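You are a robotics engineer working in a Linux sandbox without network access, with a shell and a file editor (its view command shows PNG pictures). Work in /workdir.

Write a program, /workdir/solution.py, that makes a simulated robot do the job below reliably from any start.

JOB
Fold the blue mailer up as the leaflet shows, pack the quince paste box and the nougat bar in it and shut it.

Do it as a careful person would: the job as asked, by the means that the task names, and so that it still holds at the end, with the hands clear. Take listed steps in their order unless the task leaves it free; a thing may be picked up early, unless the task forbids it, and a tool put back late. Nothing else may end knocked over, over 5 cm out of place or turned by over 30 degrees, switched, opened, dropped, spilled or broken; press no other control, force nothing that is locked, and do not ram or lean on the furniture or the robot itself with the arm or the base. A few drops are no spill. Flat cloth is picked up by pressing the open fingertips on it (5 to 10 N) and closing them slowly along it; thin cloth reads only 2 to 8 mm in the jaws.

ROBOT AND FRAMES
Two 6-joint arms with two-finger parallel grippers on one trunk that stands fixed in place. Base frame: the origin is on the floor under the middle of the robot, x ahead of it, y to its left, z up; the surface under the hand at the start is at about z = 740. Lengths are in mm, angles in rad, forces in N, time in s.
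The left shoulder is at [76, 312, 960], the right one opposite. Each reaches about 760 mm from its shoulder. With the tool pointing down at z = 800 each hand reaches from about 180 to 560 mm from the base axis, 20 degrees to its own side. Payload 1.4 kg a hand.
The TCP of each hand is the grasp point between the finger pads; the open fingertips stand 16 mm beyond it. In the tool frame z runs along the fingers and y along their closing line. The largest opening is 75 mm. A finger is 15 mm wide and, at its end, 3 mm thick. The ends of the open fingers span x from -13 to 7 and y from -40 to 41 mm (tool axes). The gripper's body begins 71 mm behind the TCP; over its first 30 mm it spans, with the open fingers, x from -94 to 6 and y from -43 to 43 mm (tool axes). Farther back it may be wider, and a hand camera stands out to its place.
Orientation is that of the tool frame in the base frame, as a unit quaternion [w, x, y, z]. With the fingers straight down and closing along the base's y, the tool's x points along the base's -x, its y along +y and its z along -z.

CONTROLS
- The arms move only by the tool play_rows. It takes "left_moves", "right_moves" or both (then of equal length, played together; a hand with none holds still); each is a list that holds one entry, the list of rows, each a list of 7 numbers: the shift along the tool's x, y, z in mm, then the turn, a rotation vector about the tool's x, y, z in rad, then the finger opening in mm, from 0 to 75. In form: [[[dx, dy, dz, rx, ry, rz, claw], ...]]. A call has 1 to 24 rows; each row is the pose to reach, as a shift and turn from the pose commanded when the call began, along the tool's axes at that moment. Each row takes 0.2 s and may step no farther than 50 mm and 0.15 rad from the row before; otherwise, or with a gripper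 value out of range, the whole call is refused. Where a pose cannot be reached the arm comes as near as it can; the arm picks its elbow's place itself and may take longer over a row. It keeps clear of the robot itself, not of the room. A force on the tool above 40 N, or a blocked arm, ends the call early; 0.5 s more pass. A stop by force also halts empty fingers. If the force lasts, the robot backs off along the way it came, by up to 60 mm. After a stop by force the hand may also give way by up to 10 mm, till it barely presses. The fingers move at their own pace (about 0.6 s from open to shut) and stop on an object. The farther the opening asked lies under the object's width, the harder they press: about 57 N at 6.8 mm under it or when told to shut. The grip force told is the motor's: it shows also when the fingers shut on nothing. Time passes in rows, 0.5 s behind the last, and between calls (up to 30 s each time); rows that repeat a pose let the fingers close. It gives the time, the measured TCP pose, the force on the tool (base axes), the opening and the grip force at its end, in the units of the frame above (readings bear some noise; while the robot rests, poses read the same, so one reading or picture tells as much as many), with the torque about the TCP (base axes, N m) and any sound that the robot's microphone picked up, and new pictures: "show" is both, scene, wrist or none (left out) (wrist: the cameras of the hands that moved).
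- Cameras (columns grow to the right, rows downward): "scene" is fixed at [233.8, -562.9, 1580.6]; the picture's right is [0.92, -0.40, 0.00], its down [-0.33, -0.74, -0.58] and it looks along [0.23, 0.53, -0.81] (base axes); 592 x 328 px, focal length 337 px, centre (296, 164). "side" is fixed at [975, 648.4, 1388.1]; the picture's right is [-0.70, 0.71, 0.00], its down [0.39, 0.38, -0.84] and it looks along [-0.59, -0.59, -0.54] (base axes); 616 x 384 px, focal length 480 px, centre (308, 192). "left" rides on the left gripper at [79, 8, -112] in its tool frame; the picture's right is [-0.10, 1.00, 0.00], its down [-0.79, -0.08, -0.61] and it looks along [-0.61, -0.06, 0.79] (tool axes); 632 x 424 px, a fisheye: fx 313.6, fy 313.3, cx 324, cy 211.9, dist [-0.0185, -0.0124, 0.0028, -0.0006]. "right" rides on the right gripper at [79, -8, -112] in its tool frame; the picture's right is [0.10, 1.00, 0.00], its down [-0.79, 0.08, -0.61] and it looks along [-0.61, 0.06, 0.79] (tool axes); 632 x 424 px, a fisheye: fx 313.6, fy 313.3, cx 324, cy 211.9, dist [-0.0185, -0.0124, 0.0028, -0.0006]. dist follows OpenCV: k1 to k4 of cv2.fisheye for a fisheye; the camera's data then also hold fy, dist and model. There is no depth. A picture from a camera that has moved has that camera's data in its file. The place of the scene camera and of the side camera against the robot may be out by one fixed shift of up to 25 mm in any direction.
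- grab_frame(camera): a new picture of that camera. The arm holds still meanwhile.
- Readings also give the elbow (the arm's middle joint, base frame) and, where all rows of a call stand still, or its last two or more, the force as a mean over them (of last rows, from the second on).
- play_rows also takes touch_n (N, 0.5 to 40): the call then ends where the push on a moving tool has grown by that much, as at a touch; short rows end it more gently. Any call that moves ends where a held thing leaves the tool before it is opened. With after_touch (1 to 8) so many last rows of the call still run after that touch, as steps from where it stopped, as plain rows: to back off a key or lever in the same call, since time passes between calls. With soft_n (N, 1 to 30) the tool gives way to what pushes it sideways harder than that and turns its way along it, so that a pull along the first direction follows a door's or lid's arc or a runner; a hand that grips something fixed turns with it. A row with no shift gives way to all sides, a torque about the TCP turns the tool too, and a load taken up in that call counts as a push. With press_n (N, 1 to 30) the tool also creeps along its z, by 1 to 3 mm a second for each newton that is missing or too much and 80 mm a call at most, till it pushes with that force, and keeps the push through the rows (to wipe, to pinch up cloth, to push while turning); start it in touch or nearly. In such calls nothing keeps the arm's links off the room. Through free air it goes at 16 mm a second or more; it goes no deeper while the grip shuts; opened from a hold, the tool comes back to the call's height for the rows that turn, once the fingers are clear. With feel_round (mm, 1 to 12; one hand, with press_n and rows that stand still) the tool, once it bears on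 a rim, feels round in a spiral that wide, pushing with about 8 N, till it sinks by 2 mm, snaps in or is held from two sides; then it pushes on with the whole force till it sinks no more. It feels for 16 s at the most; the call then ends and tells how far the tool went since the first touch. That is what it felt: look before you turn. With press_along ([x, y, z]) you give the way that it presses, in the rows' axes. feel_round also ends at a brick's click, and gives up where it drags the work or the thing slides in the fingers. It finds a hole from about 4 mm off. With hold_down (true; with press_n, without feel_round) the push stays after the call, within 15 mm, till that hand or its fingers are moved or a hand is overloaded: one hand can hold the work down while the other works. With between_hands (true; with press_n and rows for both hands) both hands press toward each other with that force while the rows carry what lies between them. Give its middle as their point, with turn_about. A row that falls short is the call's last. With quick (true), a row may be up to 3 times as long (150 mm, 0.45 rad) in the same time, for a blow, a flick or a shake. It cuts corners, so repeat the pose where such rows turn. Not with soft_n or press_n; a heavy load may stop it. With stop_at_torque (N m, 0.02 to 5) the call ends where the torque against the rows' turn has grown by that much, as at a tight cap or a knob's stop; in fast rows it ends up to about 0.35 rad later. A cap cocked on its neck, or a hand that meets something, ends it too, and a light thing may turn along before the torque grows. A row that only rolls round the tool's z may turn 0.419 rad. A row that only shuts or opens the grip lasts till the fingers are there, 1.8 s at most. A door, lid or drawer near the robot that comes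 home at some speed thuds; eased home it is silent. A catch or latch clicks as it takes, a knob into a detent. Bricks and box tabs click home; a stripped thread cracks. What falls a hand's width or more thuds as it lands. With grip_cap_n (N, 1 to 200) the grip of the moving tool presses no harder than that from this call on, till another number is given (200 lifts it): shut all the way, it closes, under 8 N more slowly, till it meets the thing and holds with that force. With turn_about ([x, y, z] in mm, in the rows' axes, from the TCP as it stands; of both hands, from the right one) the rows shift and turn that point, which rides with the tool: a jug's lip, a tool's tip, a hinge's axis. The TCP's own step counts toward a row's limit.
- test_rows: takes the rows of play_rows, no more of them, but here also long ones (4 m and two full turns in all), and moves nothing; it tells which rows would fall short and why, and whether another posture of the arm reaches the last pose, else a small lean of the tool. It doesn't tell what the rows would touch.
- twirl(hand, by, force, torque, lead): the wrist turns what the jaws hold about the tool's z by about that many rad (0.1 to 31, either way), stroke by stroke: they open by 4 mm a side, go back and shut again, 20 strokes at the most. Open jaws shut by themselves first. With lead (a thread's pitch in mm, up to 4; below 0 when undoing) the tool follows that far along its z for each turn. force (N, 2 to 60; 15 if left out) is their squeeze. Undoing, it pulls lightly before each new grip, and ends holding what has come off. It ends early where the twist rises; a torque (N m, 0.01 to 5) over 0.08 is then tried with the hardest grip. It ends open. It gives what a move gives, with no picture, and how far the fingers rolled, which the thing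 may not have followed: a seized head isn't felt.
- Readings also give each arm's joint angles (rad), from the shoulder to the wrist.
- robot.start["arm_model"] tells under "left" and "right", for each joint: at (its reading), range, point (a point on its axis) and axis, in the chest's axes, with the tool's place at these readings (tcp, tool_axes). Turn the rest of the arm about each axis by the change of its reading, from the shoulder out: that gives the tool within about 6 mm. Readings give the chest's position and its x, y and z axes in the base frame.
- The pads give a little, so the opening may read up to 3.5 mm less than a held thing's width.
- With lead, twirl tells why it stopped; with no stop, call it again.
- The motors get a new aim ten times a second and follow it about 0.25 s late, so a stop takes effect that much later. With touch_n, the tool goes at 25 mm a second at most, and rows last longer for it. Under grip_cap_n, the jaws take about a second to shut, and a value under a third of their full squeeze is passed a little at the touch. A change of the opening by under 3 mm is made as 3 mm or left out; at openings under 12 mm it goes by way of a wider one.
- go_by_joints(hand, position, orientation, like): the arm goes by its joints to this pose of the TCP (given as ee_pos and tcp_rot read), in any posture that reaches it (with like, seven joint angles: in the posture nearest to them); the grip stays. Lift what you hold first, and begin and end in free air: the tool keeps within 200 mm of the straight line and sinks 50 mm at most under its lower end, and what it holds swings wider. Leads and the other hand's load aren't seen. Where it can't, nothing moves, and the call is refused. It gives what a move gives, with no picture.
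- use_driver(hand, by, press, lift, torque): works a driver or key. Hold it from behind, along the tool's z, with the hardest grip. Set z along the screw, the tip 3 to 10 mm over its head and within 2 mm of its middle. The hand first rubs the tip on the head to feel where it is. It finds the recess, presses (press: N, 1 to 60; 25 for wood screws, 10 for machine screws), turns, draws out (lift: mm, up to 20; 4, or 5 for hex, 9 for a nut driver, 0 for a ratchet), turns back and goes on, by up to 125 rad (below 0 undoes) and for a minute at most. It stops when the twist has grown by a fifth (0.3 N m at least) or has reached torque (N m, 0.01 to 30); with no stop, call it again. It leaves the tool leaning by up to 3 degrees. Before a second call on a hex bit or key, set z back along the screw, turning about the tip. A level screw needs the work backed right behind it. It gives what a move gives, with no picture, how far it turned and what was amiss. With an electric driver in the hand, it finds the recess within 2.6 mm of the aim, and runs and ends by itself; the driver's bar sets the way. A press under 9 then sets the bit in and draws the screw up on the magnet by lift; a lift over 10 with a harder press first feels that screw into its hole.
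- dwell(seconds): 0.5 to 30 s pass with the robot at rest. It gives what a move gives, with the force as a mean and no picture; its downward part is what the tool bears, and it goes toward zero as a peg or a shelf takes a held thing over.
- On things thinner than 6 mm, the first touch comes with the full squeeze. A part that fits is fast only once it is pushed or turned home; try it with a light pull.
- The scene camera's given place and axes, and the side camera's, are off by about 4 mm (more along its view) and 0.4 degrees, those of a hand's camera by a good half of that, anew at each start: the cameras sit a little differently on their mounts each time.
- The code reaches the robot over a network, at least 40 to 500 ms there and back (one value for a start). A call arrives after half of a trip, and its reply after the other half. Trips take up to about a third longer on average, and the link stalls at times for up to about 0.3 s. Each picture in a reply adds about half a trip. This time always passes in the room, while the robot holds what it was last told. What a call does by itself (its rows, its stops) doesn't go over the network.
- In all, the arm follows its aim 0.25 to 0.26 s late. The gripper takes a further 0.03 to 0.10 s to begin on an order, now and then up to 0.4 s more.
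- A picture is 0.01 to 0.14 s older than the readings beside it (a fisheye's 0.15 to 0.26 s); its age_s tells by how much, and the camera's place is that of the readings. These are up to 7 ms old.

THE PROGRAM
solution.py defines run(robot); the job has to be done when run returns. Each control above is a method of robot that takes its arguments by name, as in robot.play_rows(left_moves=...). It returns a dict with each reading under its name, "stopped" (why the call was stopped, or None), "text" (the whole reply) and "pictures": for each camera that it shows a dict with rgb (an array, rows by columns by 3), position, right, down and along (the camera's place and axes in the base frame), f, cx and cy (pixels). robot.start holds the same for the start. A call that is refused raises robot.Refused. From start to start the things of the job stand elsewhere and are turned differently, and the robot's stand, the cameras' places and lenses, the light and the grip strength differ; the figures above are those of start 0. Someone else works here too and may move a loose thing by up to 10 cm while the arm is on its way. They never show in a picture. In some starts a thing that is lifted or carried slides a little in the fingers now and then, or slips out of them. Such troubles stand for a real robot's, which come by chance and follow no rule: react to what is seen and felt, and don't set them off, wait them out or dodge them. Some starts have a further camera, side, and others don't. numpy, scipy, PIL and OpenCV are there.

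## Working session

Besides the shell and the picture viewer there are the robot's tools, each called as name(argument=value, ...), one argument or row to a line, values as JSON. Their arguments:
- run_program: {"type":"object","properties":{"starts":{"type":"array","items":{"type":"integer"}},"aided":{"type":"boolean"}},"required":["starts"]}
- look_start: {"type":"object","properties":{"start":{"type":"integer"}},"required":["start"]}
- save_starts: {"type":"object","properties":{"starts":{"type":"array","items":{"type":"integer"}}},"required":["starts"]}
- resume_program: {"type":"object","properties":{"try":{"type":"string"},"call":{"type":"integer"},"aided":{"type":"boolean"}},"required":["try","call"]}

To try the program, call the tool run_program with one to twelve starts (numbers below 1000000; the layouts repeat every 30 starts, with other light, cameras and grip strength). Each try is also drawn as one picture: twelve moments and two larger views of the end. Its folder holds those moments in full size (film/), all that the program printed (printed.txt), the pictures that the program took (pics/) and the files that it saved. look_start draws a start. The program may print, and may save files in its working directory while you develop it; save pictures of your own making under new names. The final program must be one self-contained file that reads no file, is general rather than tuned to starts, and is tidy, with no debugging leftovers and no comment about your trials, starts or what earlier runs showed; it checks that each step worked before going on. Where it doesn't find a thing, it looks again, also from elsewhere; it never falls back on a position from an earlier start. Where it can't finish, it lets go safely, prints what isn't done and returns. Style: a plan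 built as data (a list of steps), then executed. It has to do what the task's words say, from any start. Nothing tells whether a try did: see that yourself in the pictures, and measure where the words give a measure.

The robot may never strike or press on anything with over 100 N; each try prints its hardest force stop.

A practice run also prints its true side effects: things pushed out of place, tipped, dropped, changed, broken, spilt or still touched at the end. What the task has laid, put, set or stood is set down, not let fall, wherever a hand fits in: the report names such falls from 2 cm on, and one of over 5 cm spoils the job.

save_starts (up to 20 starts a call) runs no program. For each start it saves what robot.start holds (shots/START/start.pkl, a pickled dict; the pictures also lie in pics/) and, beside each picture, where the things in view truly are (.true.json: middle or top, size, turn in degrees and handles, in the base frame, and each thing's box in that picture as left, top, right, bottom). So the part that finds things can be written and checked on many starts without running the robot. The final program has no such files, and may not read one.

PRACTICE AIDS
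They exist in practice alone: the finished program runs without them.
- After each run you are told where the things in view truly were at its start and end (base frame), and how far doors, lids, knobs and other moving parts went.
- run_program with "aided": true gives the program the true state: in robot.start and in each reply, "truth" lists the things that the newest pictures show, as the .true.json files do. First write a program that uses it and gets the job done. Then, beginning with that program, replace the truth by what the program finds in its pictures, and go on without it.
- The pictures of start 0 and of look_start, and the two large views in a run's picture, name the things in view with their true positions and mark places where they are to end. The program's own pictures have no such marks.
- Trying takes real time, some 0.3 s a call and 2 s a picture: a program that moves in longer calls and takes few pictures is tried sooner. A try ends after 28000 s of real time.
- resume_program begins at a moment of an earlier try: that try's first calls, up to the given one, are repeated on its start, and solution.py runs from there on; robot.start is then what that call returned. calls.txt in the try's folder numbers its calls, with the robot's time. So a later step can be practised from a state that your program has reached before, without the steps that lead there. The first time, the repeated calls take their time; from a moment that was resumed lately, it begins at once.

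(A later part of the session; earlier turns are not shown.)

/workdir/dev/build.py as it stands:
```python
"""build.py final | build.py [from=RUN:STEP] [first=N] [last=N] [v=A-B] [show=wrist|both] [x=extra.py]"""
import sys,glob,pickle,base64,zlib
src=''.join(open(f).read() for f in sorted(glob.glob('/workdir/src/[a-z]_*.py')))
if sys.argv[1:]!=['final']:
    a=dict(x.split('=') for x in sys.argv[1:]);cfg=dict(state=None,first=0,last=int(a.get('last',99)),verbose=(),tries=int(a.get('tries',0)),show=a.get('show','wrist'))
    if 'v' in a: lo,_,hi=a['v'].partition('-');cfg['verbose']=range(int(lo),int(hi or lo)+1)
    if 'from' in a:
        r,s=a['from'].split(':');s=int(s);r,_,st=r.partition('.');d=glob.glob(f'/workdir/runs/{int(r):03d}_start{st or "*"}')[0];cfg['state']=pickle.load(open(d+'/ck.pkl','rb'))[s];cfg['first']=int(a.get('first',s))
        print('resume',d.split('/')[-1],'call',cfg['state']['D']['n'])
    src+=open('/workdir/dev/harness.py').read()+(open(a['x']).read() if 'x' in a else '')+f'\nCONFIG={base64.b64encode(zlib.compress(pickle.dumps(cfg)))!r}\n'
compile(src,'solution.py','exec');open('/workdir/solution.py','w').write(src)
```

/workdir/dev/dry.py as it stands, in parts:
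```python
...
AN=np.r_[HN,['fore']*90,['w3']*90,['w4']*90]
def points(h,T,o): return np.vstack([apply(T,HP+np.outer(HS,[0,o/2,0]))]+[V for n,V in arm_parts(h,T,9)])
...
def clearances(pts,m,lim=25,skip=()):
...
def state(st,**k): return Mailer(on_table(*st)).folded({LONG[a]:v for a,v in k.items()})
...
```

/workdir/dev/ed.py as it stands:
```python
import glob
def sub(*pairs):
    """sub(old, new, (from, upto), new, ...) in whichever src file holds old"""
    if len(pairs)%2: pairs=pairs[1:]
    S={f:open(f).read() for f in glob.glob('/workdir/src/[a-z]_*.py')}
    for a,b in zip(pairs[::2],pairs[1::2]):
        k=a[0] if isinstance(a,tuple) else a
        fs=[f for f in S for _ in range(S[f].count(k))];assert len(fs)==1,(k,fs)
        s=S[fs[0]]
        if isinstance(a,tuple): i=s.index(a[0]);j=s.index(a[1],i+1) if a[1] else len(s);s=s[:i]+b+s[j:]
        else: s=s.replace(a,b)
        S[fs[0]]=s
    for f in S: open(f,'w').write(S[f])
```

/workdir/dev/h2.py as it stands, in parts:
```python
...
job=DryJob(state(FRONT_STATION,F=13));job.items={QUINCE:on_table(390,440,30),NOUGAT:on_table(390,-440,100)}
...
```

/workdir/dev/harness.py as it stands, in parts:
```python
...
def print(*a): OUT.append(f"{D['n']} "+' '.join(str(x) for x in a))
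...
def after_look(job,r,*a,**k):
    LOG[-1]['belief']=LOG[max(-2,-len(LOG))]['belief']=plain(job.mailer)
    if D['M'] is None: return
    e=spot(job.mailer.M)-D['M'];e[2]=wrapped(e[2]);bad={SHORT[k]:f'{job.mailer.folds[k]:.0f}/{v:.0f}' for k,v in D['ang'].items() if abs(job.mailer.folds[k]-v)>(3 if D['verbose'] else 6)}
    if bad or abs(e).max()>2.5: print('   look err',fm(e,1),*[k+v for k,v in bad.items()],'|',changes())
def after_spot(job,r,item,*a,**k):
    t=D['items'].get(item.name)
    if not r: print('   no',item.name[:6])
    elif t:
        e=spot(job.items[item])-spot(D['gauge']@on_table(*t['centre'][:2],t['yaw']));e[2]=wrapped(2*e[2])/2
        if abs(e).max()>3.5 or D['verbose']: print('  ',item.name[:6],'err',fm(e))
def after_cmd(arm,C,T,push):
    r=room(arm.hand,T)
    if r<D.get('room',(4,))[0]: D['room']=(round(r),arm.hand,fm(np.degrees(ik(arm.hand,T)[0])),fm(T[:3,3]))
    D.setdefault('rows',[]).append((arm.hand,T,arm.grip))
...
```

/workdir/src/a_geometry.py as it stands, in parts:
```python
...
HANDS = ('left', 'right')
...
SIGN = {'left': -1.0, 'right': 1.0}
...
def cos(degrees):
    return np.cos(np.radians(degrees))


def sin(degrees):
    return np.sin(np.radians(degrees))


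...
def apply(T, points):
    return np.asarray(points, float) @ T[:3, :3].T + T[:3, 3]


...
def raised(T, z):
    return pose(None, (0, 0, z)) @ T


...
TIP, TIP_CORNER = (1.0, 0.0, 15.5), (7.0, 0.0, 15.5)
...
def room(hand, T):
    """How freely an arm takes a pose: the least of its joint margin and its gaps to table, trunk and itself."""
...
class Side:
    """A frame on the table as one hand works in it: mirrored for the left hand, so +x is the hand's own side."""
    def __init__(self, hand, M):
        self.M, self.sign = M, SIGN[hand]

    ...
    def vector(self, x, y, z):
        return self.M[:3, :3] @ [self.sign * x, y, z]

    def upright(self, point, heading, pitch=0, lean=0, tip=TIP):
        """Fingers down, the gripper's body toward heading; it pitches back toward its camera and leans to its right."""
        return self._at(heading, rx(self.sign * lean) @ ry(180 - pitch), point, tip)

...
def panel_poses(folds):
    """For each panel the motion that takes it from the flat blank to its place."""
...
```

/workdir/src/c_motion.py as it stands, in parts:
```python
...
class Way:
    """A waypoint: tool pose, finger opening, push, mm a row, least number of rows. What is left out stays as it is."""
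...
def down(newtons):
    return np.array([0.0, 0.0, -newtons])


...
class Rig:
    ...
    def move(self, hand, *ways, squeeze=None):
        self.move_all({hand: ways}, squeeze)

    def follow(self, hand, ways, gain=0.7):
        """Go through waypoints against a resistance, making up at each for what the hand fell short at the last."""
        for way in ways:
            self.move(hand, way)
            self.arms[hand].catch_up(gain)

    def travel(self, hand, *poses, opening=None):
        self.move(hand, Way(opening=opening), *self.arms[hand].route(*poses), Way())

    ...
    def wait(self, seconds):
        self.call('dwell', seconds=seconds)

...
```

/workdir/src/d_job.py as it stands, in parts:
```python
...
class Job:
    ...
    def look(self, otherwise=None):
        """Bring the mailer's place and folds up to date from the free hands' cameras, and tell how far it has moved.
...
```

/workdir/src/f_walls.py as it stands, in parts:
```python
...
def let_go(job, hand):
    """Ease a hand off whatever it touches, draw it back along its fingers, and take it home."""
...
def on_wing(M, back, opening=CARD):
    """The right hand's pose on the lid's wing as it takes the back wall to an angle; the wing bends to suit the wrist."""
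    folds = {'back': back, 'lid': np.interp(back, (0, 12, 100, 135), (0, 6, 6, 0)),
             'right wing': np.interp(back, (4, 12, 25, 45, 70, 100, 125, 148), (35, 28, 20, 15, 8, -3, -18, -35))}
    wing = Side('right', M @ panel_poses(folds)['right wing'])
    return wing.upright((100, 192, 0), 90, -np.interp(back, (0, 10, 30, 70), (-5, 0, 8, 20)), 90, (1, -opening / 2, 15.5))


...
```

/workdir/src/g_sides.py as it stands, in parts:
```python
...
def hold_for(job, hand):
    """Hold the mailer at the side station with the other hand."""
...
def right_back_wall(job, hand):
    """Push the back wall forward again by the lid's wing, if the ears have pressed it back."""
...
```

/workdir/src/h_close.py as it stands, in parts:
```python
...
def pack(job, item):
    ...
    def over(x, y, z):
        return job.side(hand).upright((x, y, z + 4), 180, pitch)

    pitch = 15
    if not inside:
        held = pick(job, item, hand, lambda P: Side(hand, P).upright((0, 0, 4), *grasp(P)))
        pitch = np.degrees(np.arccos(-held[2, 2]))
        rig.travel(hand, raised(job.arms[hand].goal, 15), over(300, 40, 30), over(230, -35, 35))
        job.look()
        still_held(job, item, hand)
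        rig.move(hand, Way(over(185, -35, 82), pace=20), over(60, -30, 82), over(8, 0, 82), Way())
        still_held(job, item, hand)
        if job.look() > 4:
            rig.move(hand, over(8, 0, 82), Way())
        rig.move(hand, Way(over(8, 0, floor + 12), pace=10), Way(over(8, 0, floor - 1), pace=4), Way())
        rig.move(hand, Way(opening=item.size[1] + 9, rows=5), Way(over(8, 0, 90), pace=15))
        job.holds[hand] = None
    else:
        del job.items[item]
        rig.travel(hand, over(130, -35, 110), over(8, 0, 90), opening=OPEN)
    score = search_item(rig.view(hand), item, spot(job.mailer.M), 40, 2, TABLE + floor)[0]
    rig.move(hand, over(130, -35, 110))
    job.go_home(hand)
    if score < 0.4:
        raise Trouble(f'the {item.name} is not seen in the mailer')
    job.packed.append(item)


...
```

View /workdir/dev/m.png

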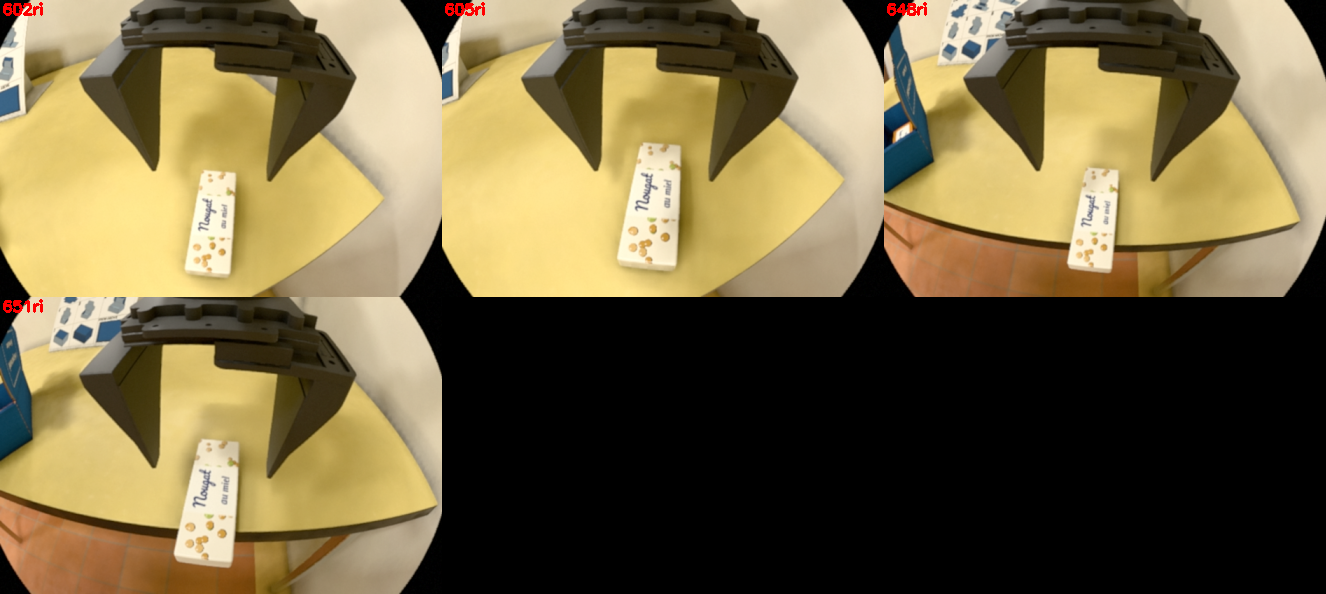

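```bash
cd /workdir/dev && cat dry.py h2.py
```

```text
"""Offline geometry: clearance of hands to card, and a dry run of steps."""
from lib import *
from scipy.spatial import cKDTree, ConvexHull
unit=lambda v:np.asarray(v,float)/np.linalg.norm(v)
def box(x0,x1,y0,y1,z0,z1): return np.array([[x,y,z] for x in(x0,x1) for y in(y0,y1) for z in(z0,z1)],float)
def cyl(a,b,r,n=10,m=2):
    a=np.array(a,float);b=np.array(b,float);d=unit(b-a);u=unit(np.cross(d,[.3,.5,.8]));v=np.cross(d,u);t=np.arange(n)*2*np.pi/n
    return (np.linspace(a,b,m)[:,None]+r*(np.outer(np.cos(t),u)+np.outer(np.sin(t),v))).reshape(-1,3)
SEC=[(15.5,-4,3),(8,-12.7,4.5),(0,-22,6),(-20,-45,12),(-37,-70,17),(-48,-95,20),(-71,-95,20)]
def hand_parts(o):
    P=[('tip' if z0>10 else 'fin',np.array([[x,s*(o/2+y),z] for z,xa,t in((z0,x0,t0),(z1,x1,t1)) for x in(xa,7) for y in(0,t)],float)) for s in(1,-1) for (z0,x0,t0),(z1,x1,t1) in zip(SEC,SEC[1:])]
    return P+[('body',box(-94,6,-43,43,-101,-71)),('motor',cyl([-44,0,-101],[-44,0,-200],33)),('cam',box(62,100,-25,25,-140,-98)),('stalk',cyl([-20,0,-130],[79,0,-130],8))]
def surf(V,step):
    out=[V]
    for t in ConvexHull(V,qhull_options='QJ').simplices:
        a,b,c=V[t];n=int(max(np.linalg.norm(a-b),np.linalg.norm(a-c),np.linalg.norm(b-c))/step*1.5)+1
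        i,j=np.meshgrid(np.arange(n+1),np.arange(n+1));k=i+j<=n;out.append(a+np.outer(i[k]/n,b-a)+np.outer(j[k]/n,c-a))
    p=np.vstack(out);return np.vstack([V,p[np.unique(np.round(p/step),axis=0,return_index=True)[1]]])
_P=[(n,surf(V,{'tip':2.5,'fin':5}.get(n,8)),np.sign(V[:,1].mean())*(n in('tip','fin'))) for n,V in hand_parts(0)]
HP=np.vstack([p for n,p,s in _P]);HN=np.concatenate([[n]*len(p) for n,p,s in _P]);HS=np.concatenate([[s]*len(p) for n,p,s in _P])
def arm_parts(h,T,m=2):
    P,A,_=chain(h,ik(h,T)[0])
    return [('fore',cyl(P[2]+unit(np.cross(P[3]-P[2],A[2]))*45,P[3],33,10,m)),('w3',cyl(P[3]-A[3]*45,P[3]+A[3]*45,33,10,m)),('w4',cyl(P[4]-A[4]*88,P[4]+A[4]*30,36,10,m))]
AN=np.r_[HN,['fore']*90,['w3']*90,['w4']*90]
def points(h,T,o): return np.vstack([apply(T,HP+np.outer(HS,[0,o/2,0]))]+[V for n,V in arm_parts(h,T,9)])
def poly_dist(p,poly):
    a=np.array(poly,float);b=np.roll(a,-1,0);d=b-a
    w=p[:,None,:2]-a;t=np.clip((w*d).sum(-1)/(d*d).sum(-1),0,1);e=np.linalg.norm(w-t[...,None]*d,axis=-1).min(1)
    ins=(((a[:,1]>p[:,1:2])!=(b[:,1]>p[:,1:2]))&(p[:,:1]<a[:,0]+d[:,0]*(p[:,1:2]-a[:,1])/np.where(d[:,1]==0,1e-9,d[:,1]))).sum(1)%2==1
    return np.where(ins,-e,e)
def clearances(pts,m,lim=25,skip=()):
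    out={}
    for (k,(*_,poly)),F in zip(PANELS.items(),m.frames()):
        if k in skip: continue
        l=apply(inv(F),pts);near=np.nonzero((abs(l[:,2]-1.5)<lim+1.5)&(l[:,:2]>np.min(poly,0)-lim).all(1)&(l[:,:2]<np.max(poly,0)+lim).all(1))[0]
        if len(near):
            e=poly_dist(l[near],poly);z=np.maximum(abs(l[near,2]-1.5)-2,0);d=np.where((e<0)&(z==0),e,np.hypot(np.maximum(e,0),z))
            if d.min()<lim: out[SHORT.get(k,k)]=(d.min(),AN[near[d.argmin()]])
    return out
def state(st,**k): return Mailer(on_table(*st)).folded({LONG[a]:v for a,v in k.items()})
EARS=dict(F=89,B=88,lfe=90,lbe=90,rfe=90,rbe=90);RW=dict(EARS,rO=90,rT=82,rI=98);BOX=dict(RW,lO=90,lT=82,lI=98)
def draw(hands,m,views=((-90,0),(0,0),(-90,90)),size=330,span=520):
    tris=[]
    for (k,(*_,poly)),F in zip(PANELS.items(),inv(m.M)@m.frames()):
        V=apply(F,[(x,y,1.5) for x,y in poly]);c=V.mean(0)
        tris+=[(np.array([c,a,b]),(70,190,220) if 'ear' in k or 'wing' in k else (70,130,220)) for a,b in zip(V,np.roll(V,-1,0))]
    for h,(T,o) in hands.items():
        for n,V in [(n,apply(T,V)) for n,V in hand_parts(o)]+arm_parts(h,T):
            V=apply(inv(m.M),V);tris+=[(V[t],(200,90,80) if h=='right' else (90,180,90)) for t in ConvexHull(V,qhull_options='QJ').simplices]
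    ims=[]
    for az,el in views:
        e=rz(az)@ry(-el);im=np.full((size,size,3),255,np.uint8);zb=np.full((size,size),-1e9)
        for t,col in tris:
            n=np.cross(t[1]-t[0],t[2]-t[0]);ln=np.linalg.norm(n)
            if ln<1e-6: continue
            p=(t-[0,0,110])@e;u=np.c_[p[:,1],-p[:,2]]*size/span+size/2
            A=np.c_[u,np.ones(3)];k=np.zeros((size,size),np.uint8);cv2.fillConvexPoly(k,np.round(u*16).astype(np.int32),1,shift=4);yy,xx=np.nonzero(k)
            z=np.clip(np.c_[xx,yy,xx*0+1]@np.linalg.lstsq(A,p[:,0],rcond=1e-4)[0],p[:,0].min(),p[:,0].max());k=z>zb[yy,xx]
            zb[yy[k],xx[k]]=z[k];im[yy[k],xx[k]]=np.array(col)*(.5+.5*abs(n@unit([.3,-.5,.8]))/ln)
        ims.append(im)
    return ims
class DryRig(Rig):
    def __init__(s,job):
        s.job,s.heard,s.n,s.shots=job,'',0,{}
        st=pickle.load(open('/workdir/shots/0/start.pkl','rb'));s.arms={h:Arm(h,st) for h in HANDS}
        for h,a in s.arms.items(): a.goal=HOME[h];a.q=ik(h,a.goal)[0];a.grip=a.opening=0
    def call(s,*a,**k): pass
    def resync(s,h): pass
    def view(s,c): pass
    def move_all(s,ways,squeeze=None):
        paths={h:s.arms[h].rows(ways[h]) for h in ways};s.n+=1;worst={};rm=(99,);apart=999;pts={h:points(h,a.goal,a.opening) for h,a in s.arms.items()};s.heard+='click'
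        N=max(map(len,paths.values()))
        for i in range(N):
            for h,p in paths.items():
                a=s.arms[h];T,o,a.push=p[min(i,len(p)-1)]
                if o!=a.grip: a.opening=a.grip=o
                for u in (.5,1) if gap(a.goal,T)[0]>15 else (1,):
                    U=between(a.goal,T,u);pts[h]=points(h,U,a.opening);rm=min(rm,(round(room(h,U)),h[0],i))
                    for k,v in clearances(pts[h],s.job.mailer,12).items():
                        if v[0]<worst.get(h[0]+':'+k,(99,))[0]: worst[h[0]+':'+k]=(*v,i)
                a.goal=T;a.q=ik(h,T)[0]
            apart=min(apart,cKDTree(pts['left'][::3]).query(pts['right'][::3])[0].min())
        s.shots[s.n]=({h:(a.goal,a.opening) for h,a in s.arms.items()},Mailer(s.job.mailer.M,dict(s.job.mailer.folds)))
        import inspect;fr=[f for f in inspect.stack() if '/src/' in f.filename and f.function not in('move','travel','press','go_home','follow')][0]
        if worst or rm[0]<8 or apart<50: print(s.n,f'{fr.function}:{fr.lineno}',f'ROOM{rm}' if rm[0]<8 else '',f'APART{apart:.0f}' if apart<50 else '',*[f'{k}/{v[1]}{v[0]:.0f}@{v[2]}' for k,v in worst.items()],f'of{N}')
class DryJob(Job):
    def __init__(s,m):
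        global Rig
        real,Rig=Rig,lambda robot:DryRig(s);Job.__init__.__globals__['Rig']=Rig;Job.__init__(s,None);Rig=Job.__init__.__globals__['Rig']=real;s.mailer=m
    def look(s,*a,**k): return 0
    def spot_item(s,*a,**k): return True
import lib
def _pinch(job,hand,what,thickness=3): job.arms[hand].opening=thickness
lib.check_pinch=_pinch
from dry import *
import lib,io,contextlib
lib.search_item=lambda *a:(1,None)
lib.still_held=lambda *a:None
job=DryJob(state(FRONT_STATION,F=13));job.items={QUINCE:on_table(390,440,30),NOUGAT:on_table(390,-440,100)}
lib.pick=lambda job,item,hand,g:job.rig.travel(hand,raised(g(job.items[item]),12),opening=item.size[1])
for i,s in list(enumerate(PLAN))[6:]:
    print('==',i)
    if i==7: job.mailer.folds['front']=30
    if i==13: job.mailer.folds['back']=72
    o=io.StringIO()
    with contextlib.redirect_stdout(o): s.action(job,*s.arguments)
    for l in o.getvalue().splitlines():
        if 'ROOM' in l or 'APART' in l or 'approach' in l or str(i) in sys.argv[1:] and 'carry' not in l and 'hold_' not in l: print(l[:150 if str(i) in sys.argv[1:] or 'approach' in l else 50])
    if i==13: job.mailer.folds['back']=85
pickle.dump({k:(h,(m.M,m.folds)) for k,(h,m) in job.rig.shots.items()},open('shots.pkl','wb'))
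```

```bash
cd /workdir/dev && cat > p1.py <<'E'
from ed import sub
sub(
"    def __init__(self, picture, T):\n        self.T = T\n","    def __init__(self, picture, T):\n        self.T, self.nearest = T, 0\n",
"    shown &= inside & (~outside","    shown &= distance > view.nearest\n    shown &= inside & (~outside",
("    def look(self, otherwise=None):", "        creases = ["),
'''    def look(self, otherwise=None):
        """Bring the mailer's place and folds up to date, and tell how far it has moved.

        Unsure creases are tried over their ranges. Otherwise names other folds that it may have instead.
        """
        views = [self.rig.view(hand) for hand in HANDS]
        for hand, view in zip(HANDS, views):
            view.nearest = 210 if self.holds[hand] else 0
''',
"{**job.mailer.folds, 'back': 88})","{**job.mailer.folds, 'back': 82, 'lid': 12})",
'''    rig.wait(15)
    rig.move('right', *(Way(on_wing(end, a), push=down(4))''','''    job.mailer.folds.update({'back': 141, 'lid': 8, 'right wing': -30})
    job.unsure = {}
    try:
        crease_back(job)
    finally:
        job.unsure = unsure
        job.mailer.folds.update(back=88, lid=0)
    rig.move('right', *(Way(on_wing(end, a), push=down(4))''',
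"def fold_back(job):",'''def crease_back(job):
    """Press the bent-over back wall down farther with the left fingertips."""
    job.look()
    rig, side = job.rig, job.side('left')

    def on(angle, newtons=0.0):
        point = apply(panel_poses({'back': angle})['back'], (45, 109, 0))
        return Way(side.upright(point, 130, 25, 0, TIP_CORNER), push=newtons * side.vector(0, -sin(angle), cos(angle)), pace=4)

    rig.travel('left', raised(on(138).T, 50), opening=0)
    rig.move('left', raised(on(138).T, 15), on(138))
    rig.follow('left', [on(angle, 3) for angle in (145, 150, 151)], 0.5)
    rig.wait(15)
    let_go(job, 'left')


def fold_back(job):''',
"unsure = {'back': (0, 110), 'right wing': (-30, 20)}","unsure = {'back': (0, 110), 'right wing': (-30, 20), 'left back ear': (-40, 10), 'right back ear': (-40, 10)}",
("    'back': ((0, 42, 17, 0)","    'front': ((0, 44"),"""    'back': ((0, 42, 21, 0), (25, 41, 21, -10), (50, 38, 22, -20), (75, 31, 23, -32), (95, 28, 23, -44),
             (120, 34, 19, -46), (140, 40, 16, -48), (154, 43, 14, -48)),
""",
"    hold_for(job, hand)\n    rig, side, name = job.rig, job.side(hand), f'{hand} {end} ear'","    hold_for(job, hand)\n    if end == 'back' and job.mailer.folds['back'] < 72:\n        right_back_wall(job, hand)\n    rig, side, name = job.rig, job.side(hand), f'{hand} {end} ear'",
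"(420, 0, -90 - 45 * SIGN[hand])","(470, 15 * SIGN[hand], -90 - 42 * SIGN[hand])",
"over(300, 40, 30), over(230, -35, 35))","over(280, 70, 30), over(220, -15, 35))",
"Way(over(185, -35, 82), pace=20), over(60, -30, 82)","Way(over(180, -20, 82), pace=20), over(60, -20, 82)",
)
E
python3 p1.py; sed -i 's/over(8, 0, /over(8, -4, /g; s/over(130, -35, 110)/over(130, -25, 110)/g' ../src/h_close.py
sed -i 's/^lib.pick=.*/def _pick(job,item,hand,g):\n    job.rig.travel(hand,raised(g(job.items[item]),12),opening=item.size[1]);return inv(job.items[item])@g(job.items[item])\nlib.pick=_pick/' h2.py; python3 h2.py 8 9 16 | grep -v "^[0-9]* hold_\|^[0-9]* carry:.*[0-9] l:F\|take_wing\|tilt:" | cut -c1-140
```

```text
== 6
== 7
10 approach:33 ROOM(5, 'r', 12)  of14
11 fold_front:142 ROOM(4, 'r', 2)  r:F/fin5@5 of8
== 8
34 pin_base:186   l:base/tip-57@8 of12
35 pin_base:188   l:base/tip-57@0 of6
36 pin_base:188   l:base/tip-57@0 of5
41 fold_back:222   l:base/tip-57@0 of8
42 fold_back:223   l:base/tip-59@0 of16
43 let_go:22   l:base/tip-57@0 of4
44 let_go:24   l:base/tip-57@0 of9
45 let_go:25   l:F/tip9@3 of8
47 fold_back:231   r:L/tip11@0 r:rW/fin-26@0 of5
52 crease_back:201   l:B/tip1@5 l:L/tip6@5 l:lW/cam11@5 of6
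53 crease_back:202   l:B/tip-15@1 l:L/fin2@1 l:lW/cam8@1 of2
54 crease_back:202   l:B/tip-16@1 l:L/fin-2@1 l:lW/cam6@1 of2
55 crease_back:202   l:B/tip-18@0 l:L/fin-8@0 l:lW/cam5@0 of1
56 let_go:22   l:B/tip-18@0 l:L/fin-8@0 l:lW/cam5@0 of3
57 let_go:24   l:B/tip-18@0 l:L/fin-8@0 l:lW/cam5@0 of9
61 fold_back:241   r:L/tip11@0 r:rW/tip-26@3 of5
62 let_go:22   r:rW/fin-7@0 of3
63 let_go:24   r:rW/fin-7@0 of9
== 9
66 approach:33 ROOM(2, 'l', 12)  of14
69 carry:70 ROOM(7, 'l', 0)  l:F/tip-31@4 of15
73 fold_ear:54   r:rbe/tip-13@2 of3
74 fold_ear:54   r:rbe/tip-14@1 of3
75 fold_ear:54   r:rbe/fin-5@0 of3
76 fold_ear:54   r:rbe/fin0@0 of3
77 fold_ear:54   r:rbe/fin8@0 of2
78 fold_ear:54   r:rfe/body11@2 of3
79 fold_ear:54   r:base/tip10@1 r:rfe/body-1@1 r:rbe/fin9@1 of2
80 fold_ear:54   r:base/tip8@1 r:rfe/body1@0 r:rbe/fin2@1 r:B/fin11@1 of2
81 fold_ear:54   r:base/tip8@0 r:B/fin11@0 r:rfe/body4@0 r:rbe/fin2@0 of1
82 fold_ear:57   r:base/tip8@0 r:B/fin11@0 r:rfe/body-1@2 r:rbe/fin-26@3 of10
83 let_go:22   r:rbe/tip9@0 of3
84 let_go:24   r:rbe/tip9@0 of9
== 10
95 fold_ear:54  APART50 of2
96 fold_ear:54  APART41 of2
97 fold_ear:54  APART41 of1
98 fold_ear:57  APART41 r:rfe/fin-24@3 of8
== 11
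== 12
135 fold_ear:54  APART50 of2
136 fold_ear:54  APART41 l:lW/w411@1 of2
137 fold_ear:54  APART41 l:lW/w411@0 of1
138 fold_ear:57  APART41 l:lfe/fin-24@3 l:lW/w411@
== 13
158 fold_side:95  APART46 l:lfe/fin6@2 l:lbe/fin8@
159 fold_side:95  APART46 l:lfe/fin6@3 l:lbe/fin7@
160 fold_side:99  APART50 l:base/tip11@0 l:lfe/fin
== 14
== 15
202 let_go:25 ROOM(3, 'r', 6)  of8
203 let_go:26 ROOM(5, 'r', 0)  of13
== 16
215 let_go:22   l:F/tip-29@0 of3
216 let_go:24   l:F/tip11@4 of9
217 let_go:25 ROOM(3, 'l', 6)  of8
218 let_go:26 ROOM(5, 'l', 0)  of13
== 17
238 fold_wing:80  APART50 of4
239 fold_wing:80  APART49 l:T/fin3@3 l:L/fin10@2 o
240 fold_wing:83  APART48 l:T/fin8@0 l:lW/tip-26@4
241 let_go:22  APART48 of3
242 let_go:24  APART48 of9
== 18
253 fold_wing:74 ROOM(-36, 'r', 12)  of14
254 fold_wing:75 ROOM(-35, 'r', 0)  of9
255 fold_wing:76 ROOM(-30, 'r', 0)  r:rW/tip-24@0 
256 fold_wing:80 ROOM(-10, 'r', 0)  r:rW/tip-26@1 
260 fold_wing:80  APART49 of4
261 fold_wing:80  APART49 r:T/fin3@3 r:L/fin10@2 o
262 fold_wing:83  APART48 r:T/fin8@0 r:rW/tip-26@4
263 let_go:22  APART48 of3
264 let_go:24  APART48 of9
== 19
== 20
315 let_go:25 ROOM(4, 'l', 6)  of8
```

```bash
cd /workdir/dev && cat > q.py <<'E'
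from dry import *
m=state((414,83,-122),F=89,B=150,L=2,rW=-35);m2=state((414,83,-122),F=89,B=140,L=10,rW=-35)
side=Side('left',m.M);R=cKDTree(points('right',on_wing(m.M,148),3))
for hd in(160,180,200,220,240):
  for p in(15,30,42):
    o=[]
    for mm in (m,m2):
        T=side.upright(apply(panel_poses({'back':mm.folds['back']})['back'],(45,109,0)),hd,p,0,TIP_CORNER);P=points('left',T,0)
        o+=[round(room('left',T)),round(R.query(P)[0].min()),{k:round(v[0]) for k,v in clearances(P[AN!='tip'],mm,20).items()}]
    print(hd,p,*o,round(room('left',raised(T,50))))
E
python3 q.py
```

```text
160 15 42 92 {'B': 3, 'L': 6} 41 97 {'B': 2, 'L': 5} 32
160 30 37 115 {'B': 2, 'L': 6} 37 121 {'B': 1, 'L': 5} 35
160 42 31 131 {'B': 1, 'L': 5, 'lW': 13} 32 136 {'B': -5, 'L': 3, 'lW': 9} 32
180 15 22 80 {'B': 4, 'L': 7} 22 86 {'B': 2, 'L': 5} 22
180 30 14 108 {'B': 3, 'L': 7} 14 114 {'B': 2, 'L': 5} 14
180 42 6 131 {'B': 2, 'L': 7} 6 136 {'B': 1, 'L': 5} 6
200 15 1 79 {'B': 4, 'L': 5} 1 83 {'B': 3, 'L': 3} 1
200 30 -7 110 {'B': 4, 'L': 7} -7 115 {'B': 3, 'L': 5} -7
200 42 -16 135 {'B': 3, 'L': 8} -16 139 {'B': 2, 'L': 6} -16
220 15 -19 77 {'B': 4, 'L': 3} -19 83 {'B': 2, 'L': 1} -19
220 30 -26 108 {'B': 5, 'L': 6} -26 114 {'B': 4, 'L': 4} -26
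220 42 -33 132 {'B': 4, 'L': 8} -33 137 {'B': 4, 'L': 6} -34
240 15 -39 87 {'B': 4, 'L': 2} -39 90 {'B': 1, 'L': -8} -39
240 30 -43 110 {'B': 6, 'L': 6} -43 115 {'B': 4, 'L': 4} -43
240 42 -47 130 {'B': 5, 'L': 9} -47 135 {'B': 5, 'L': 7} -47
```

```bash
cd /workdir/dev && cat > p1.py <<'E'
from ed import sub
sub("side.upright(point, 130, 25, 0, TIP_CORNER)","side.upright(point, 170, 28, 0, TIP_CORNER)",
"    T = on(now, -min(now, 75)).T\n","    toward = -np.clip(now, 0, 75)\n",
"on(now, -min(now, 75), reach=110).T, opening=50)\n    rig.move(hand, Way(T, pace=10)","on(now, toward, reach=110).T, opening=50)\n    rig.move(hand, Way(on(now, toward).T, pace=10)")
E
python3 p1.py; sed -i 's/abs(e).max()>2.5: print/abs(e).max()>3.5: print/; s/if abs(e).max()>3.5 or D/if abs(e).max()>8 or D/' harness.py; sed -i "s/if r<D.get('room',(4,))\[0\]/if r<D.get('room',(1.5,))[0]/" harness.py; python3 build.py v=19-20 tries=2
```

```text
(no output)
```

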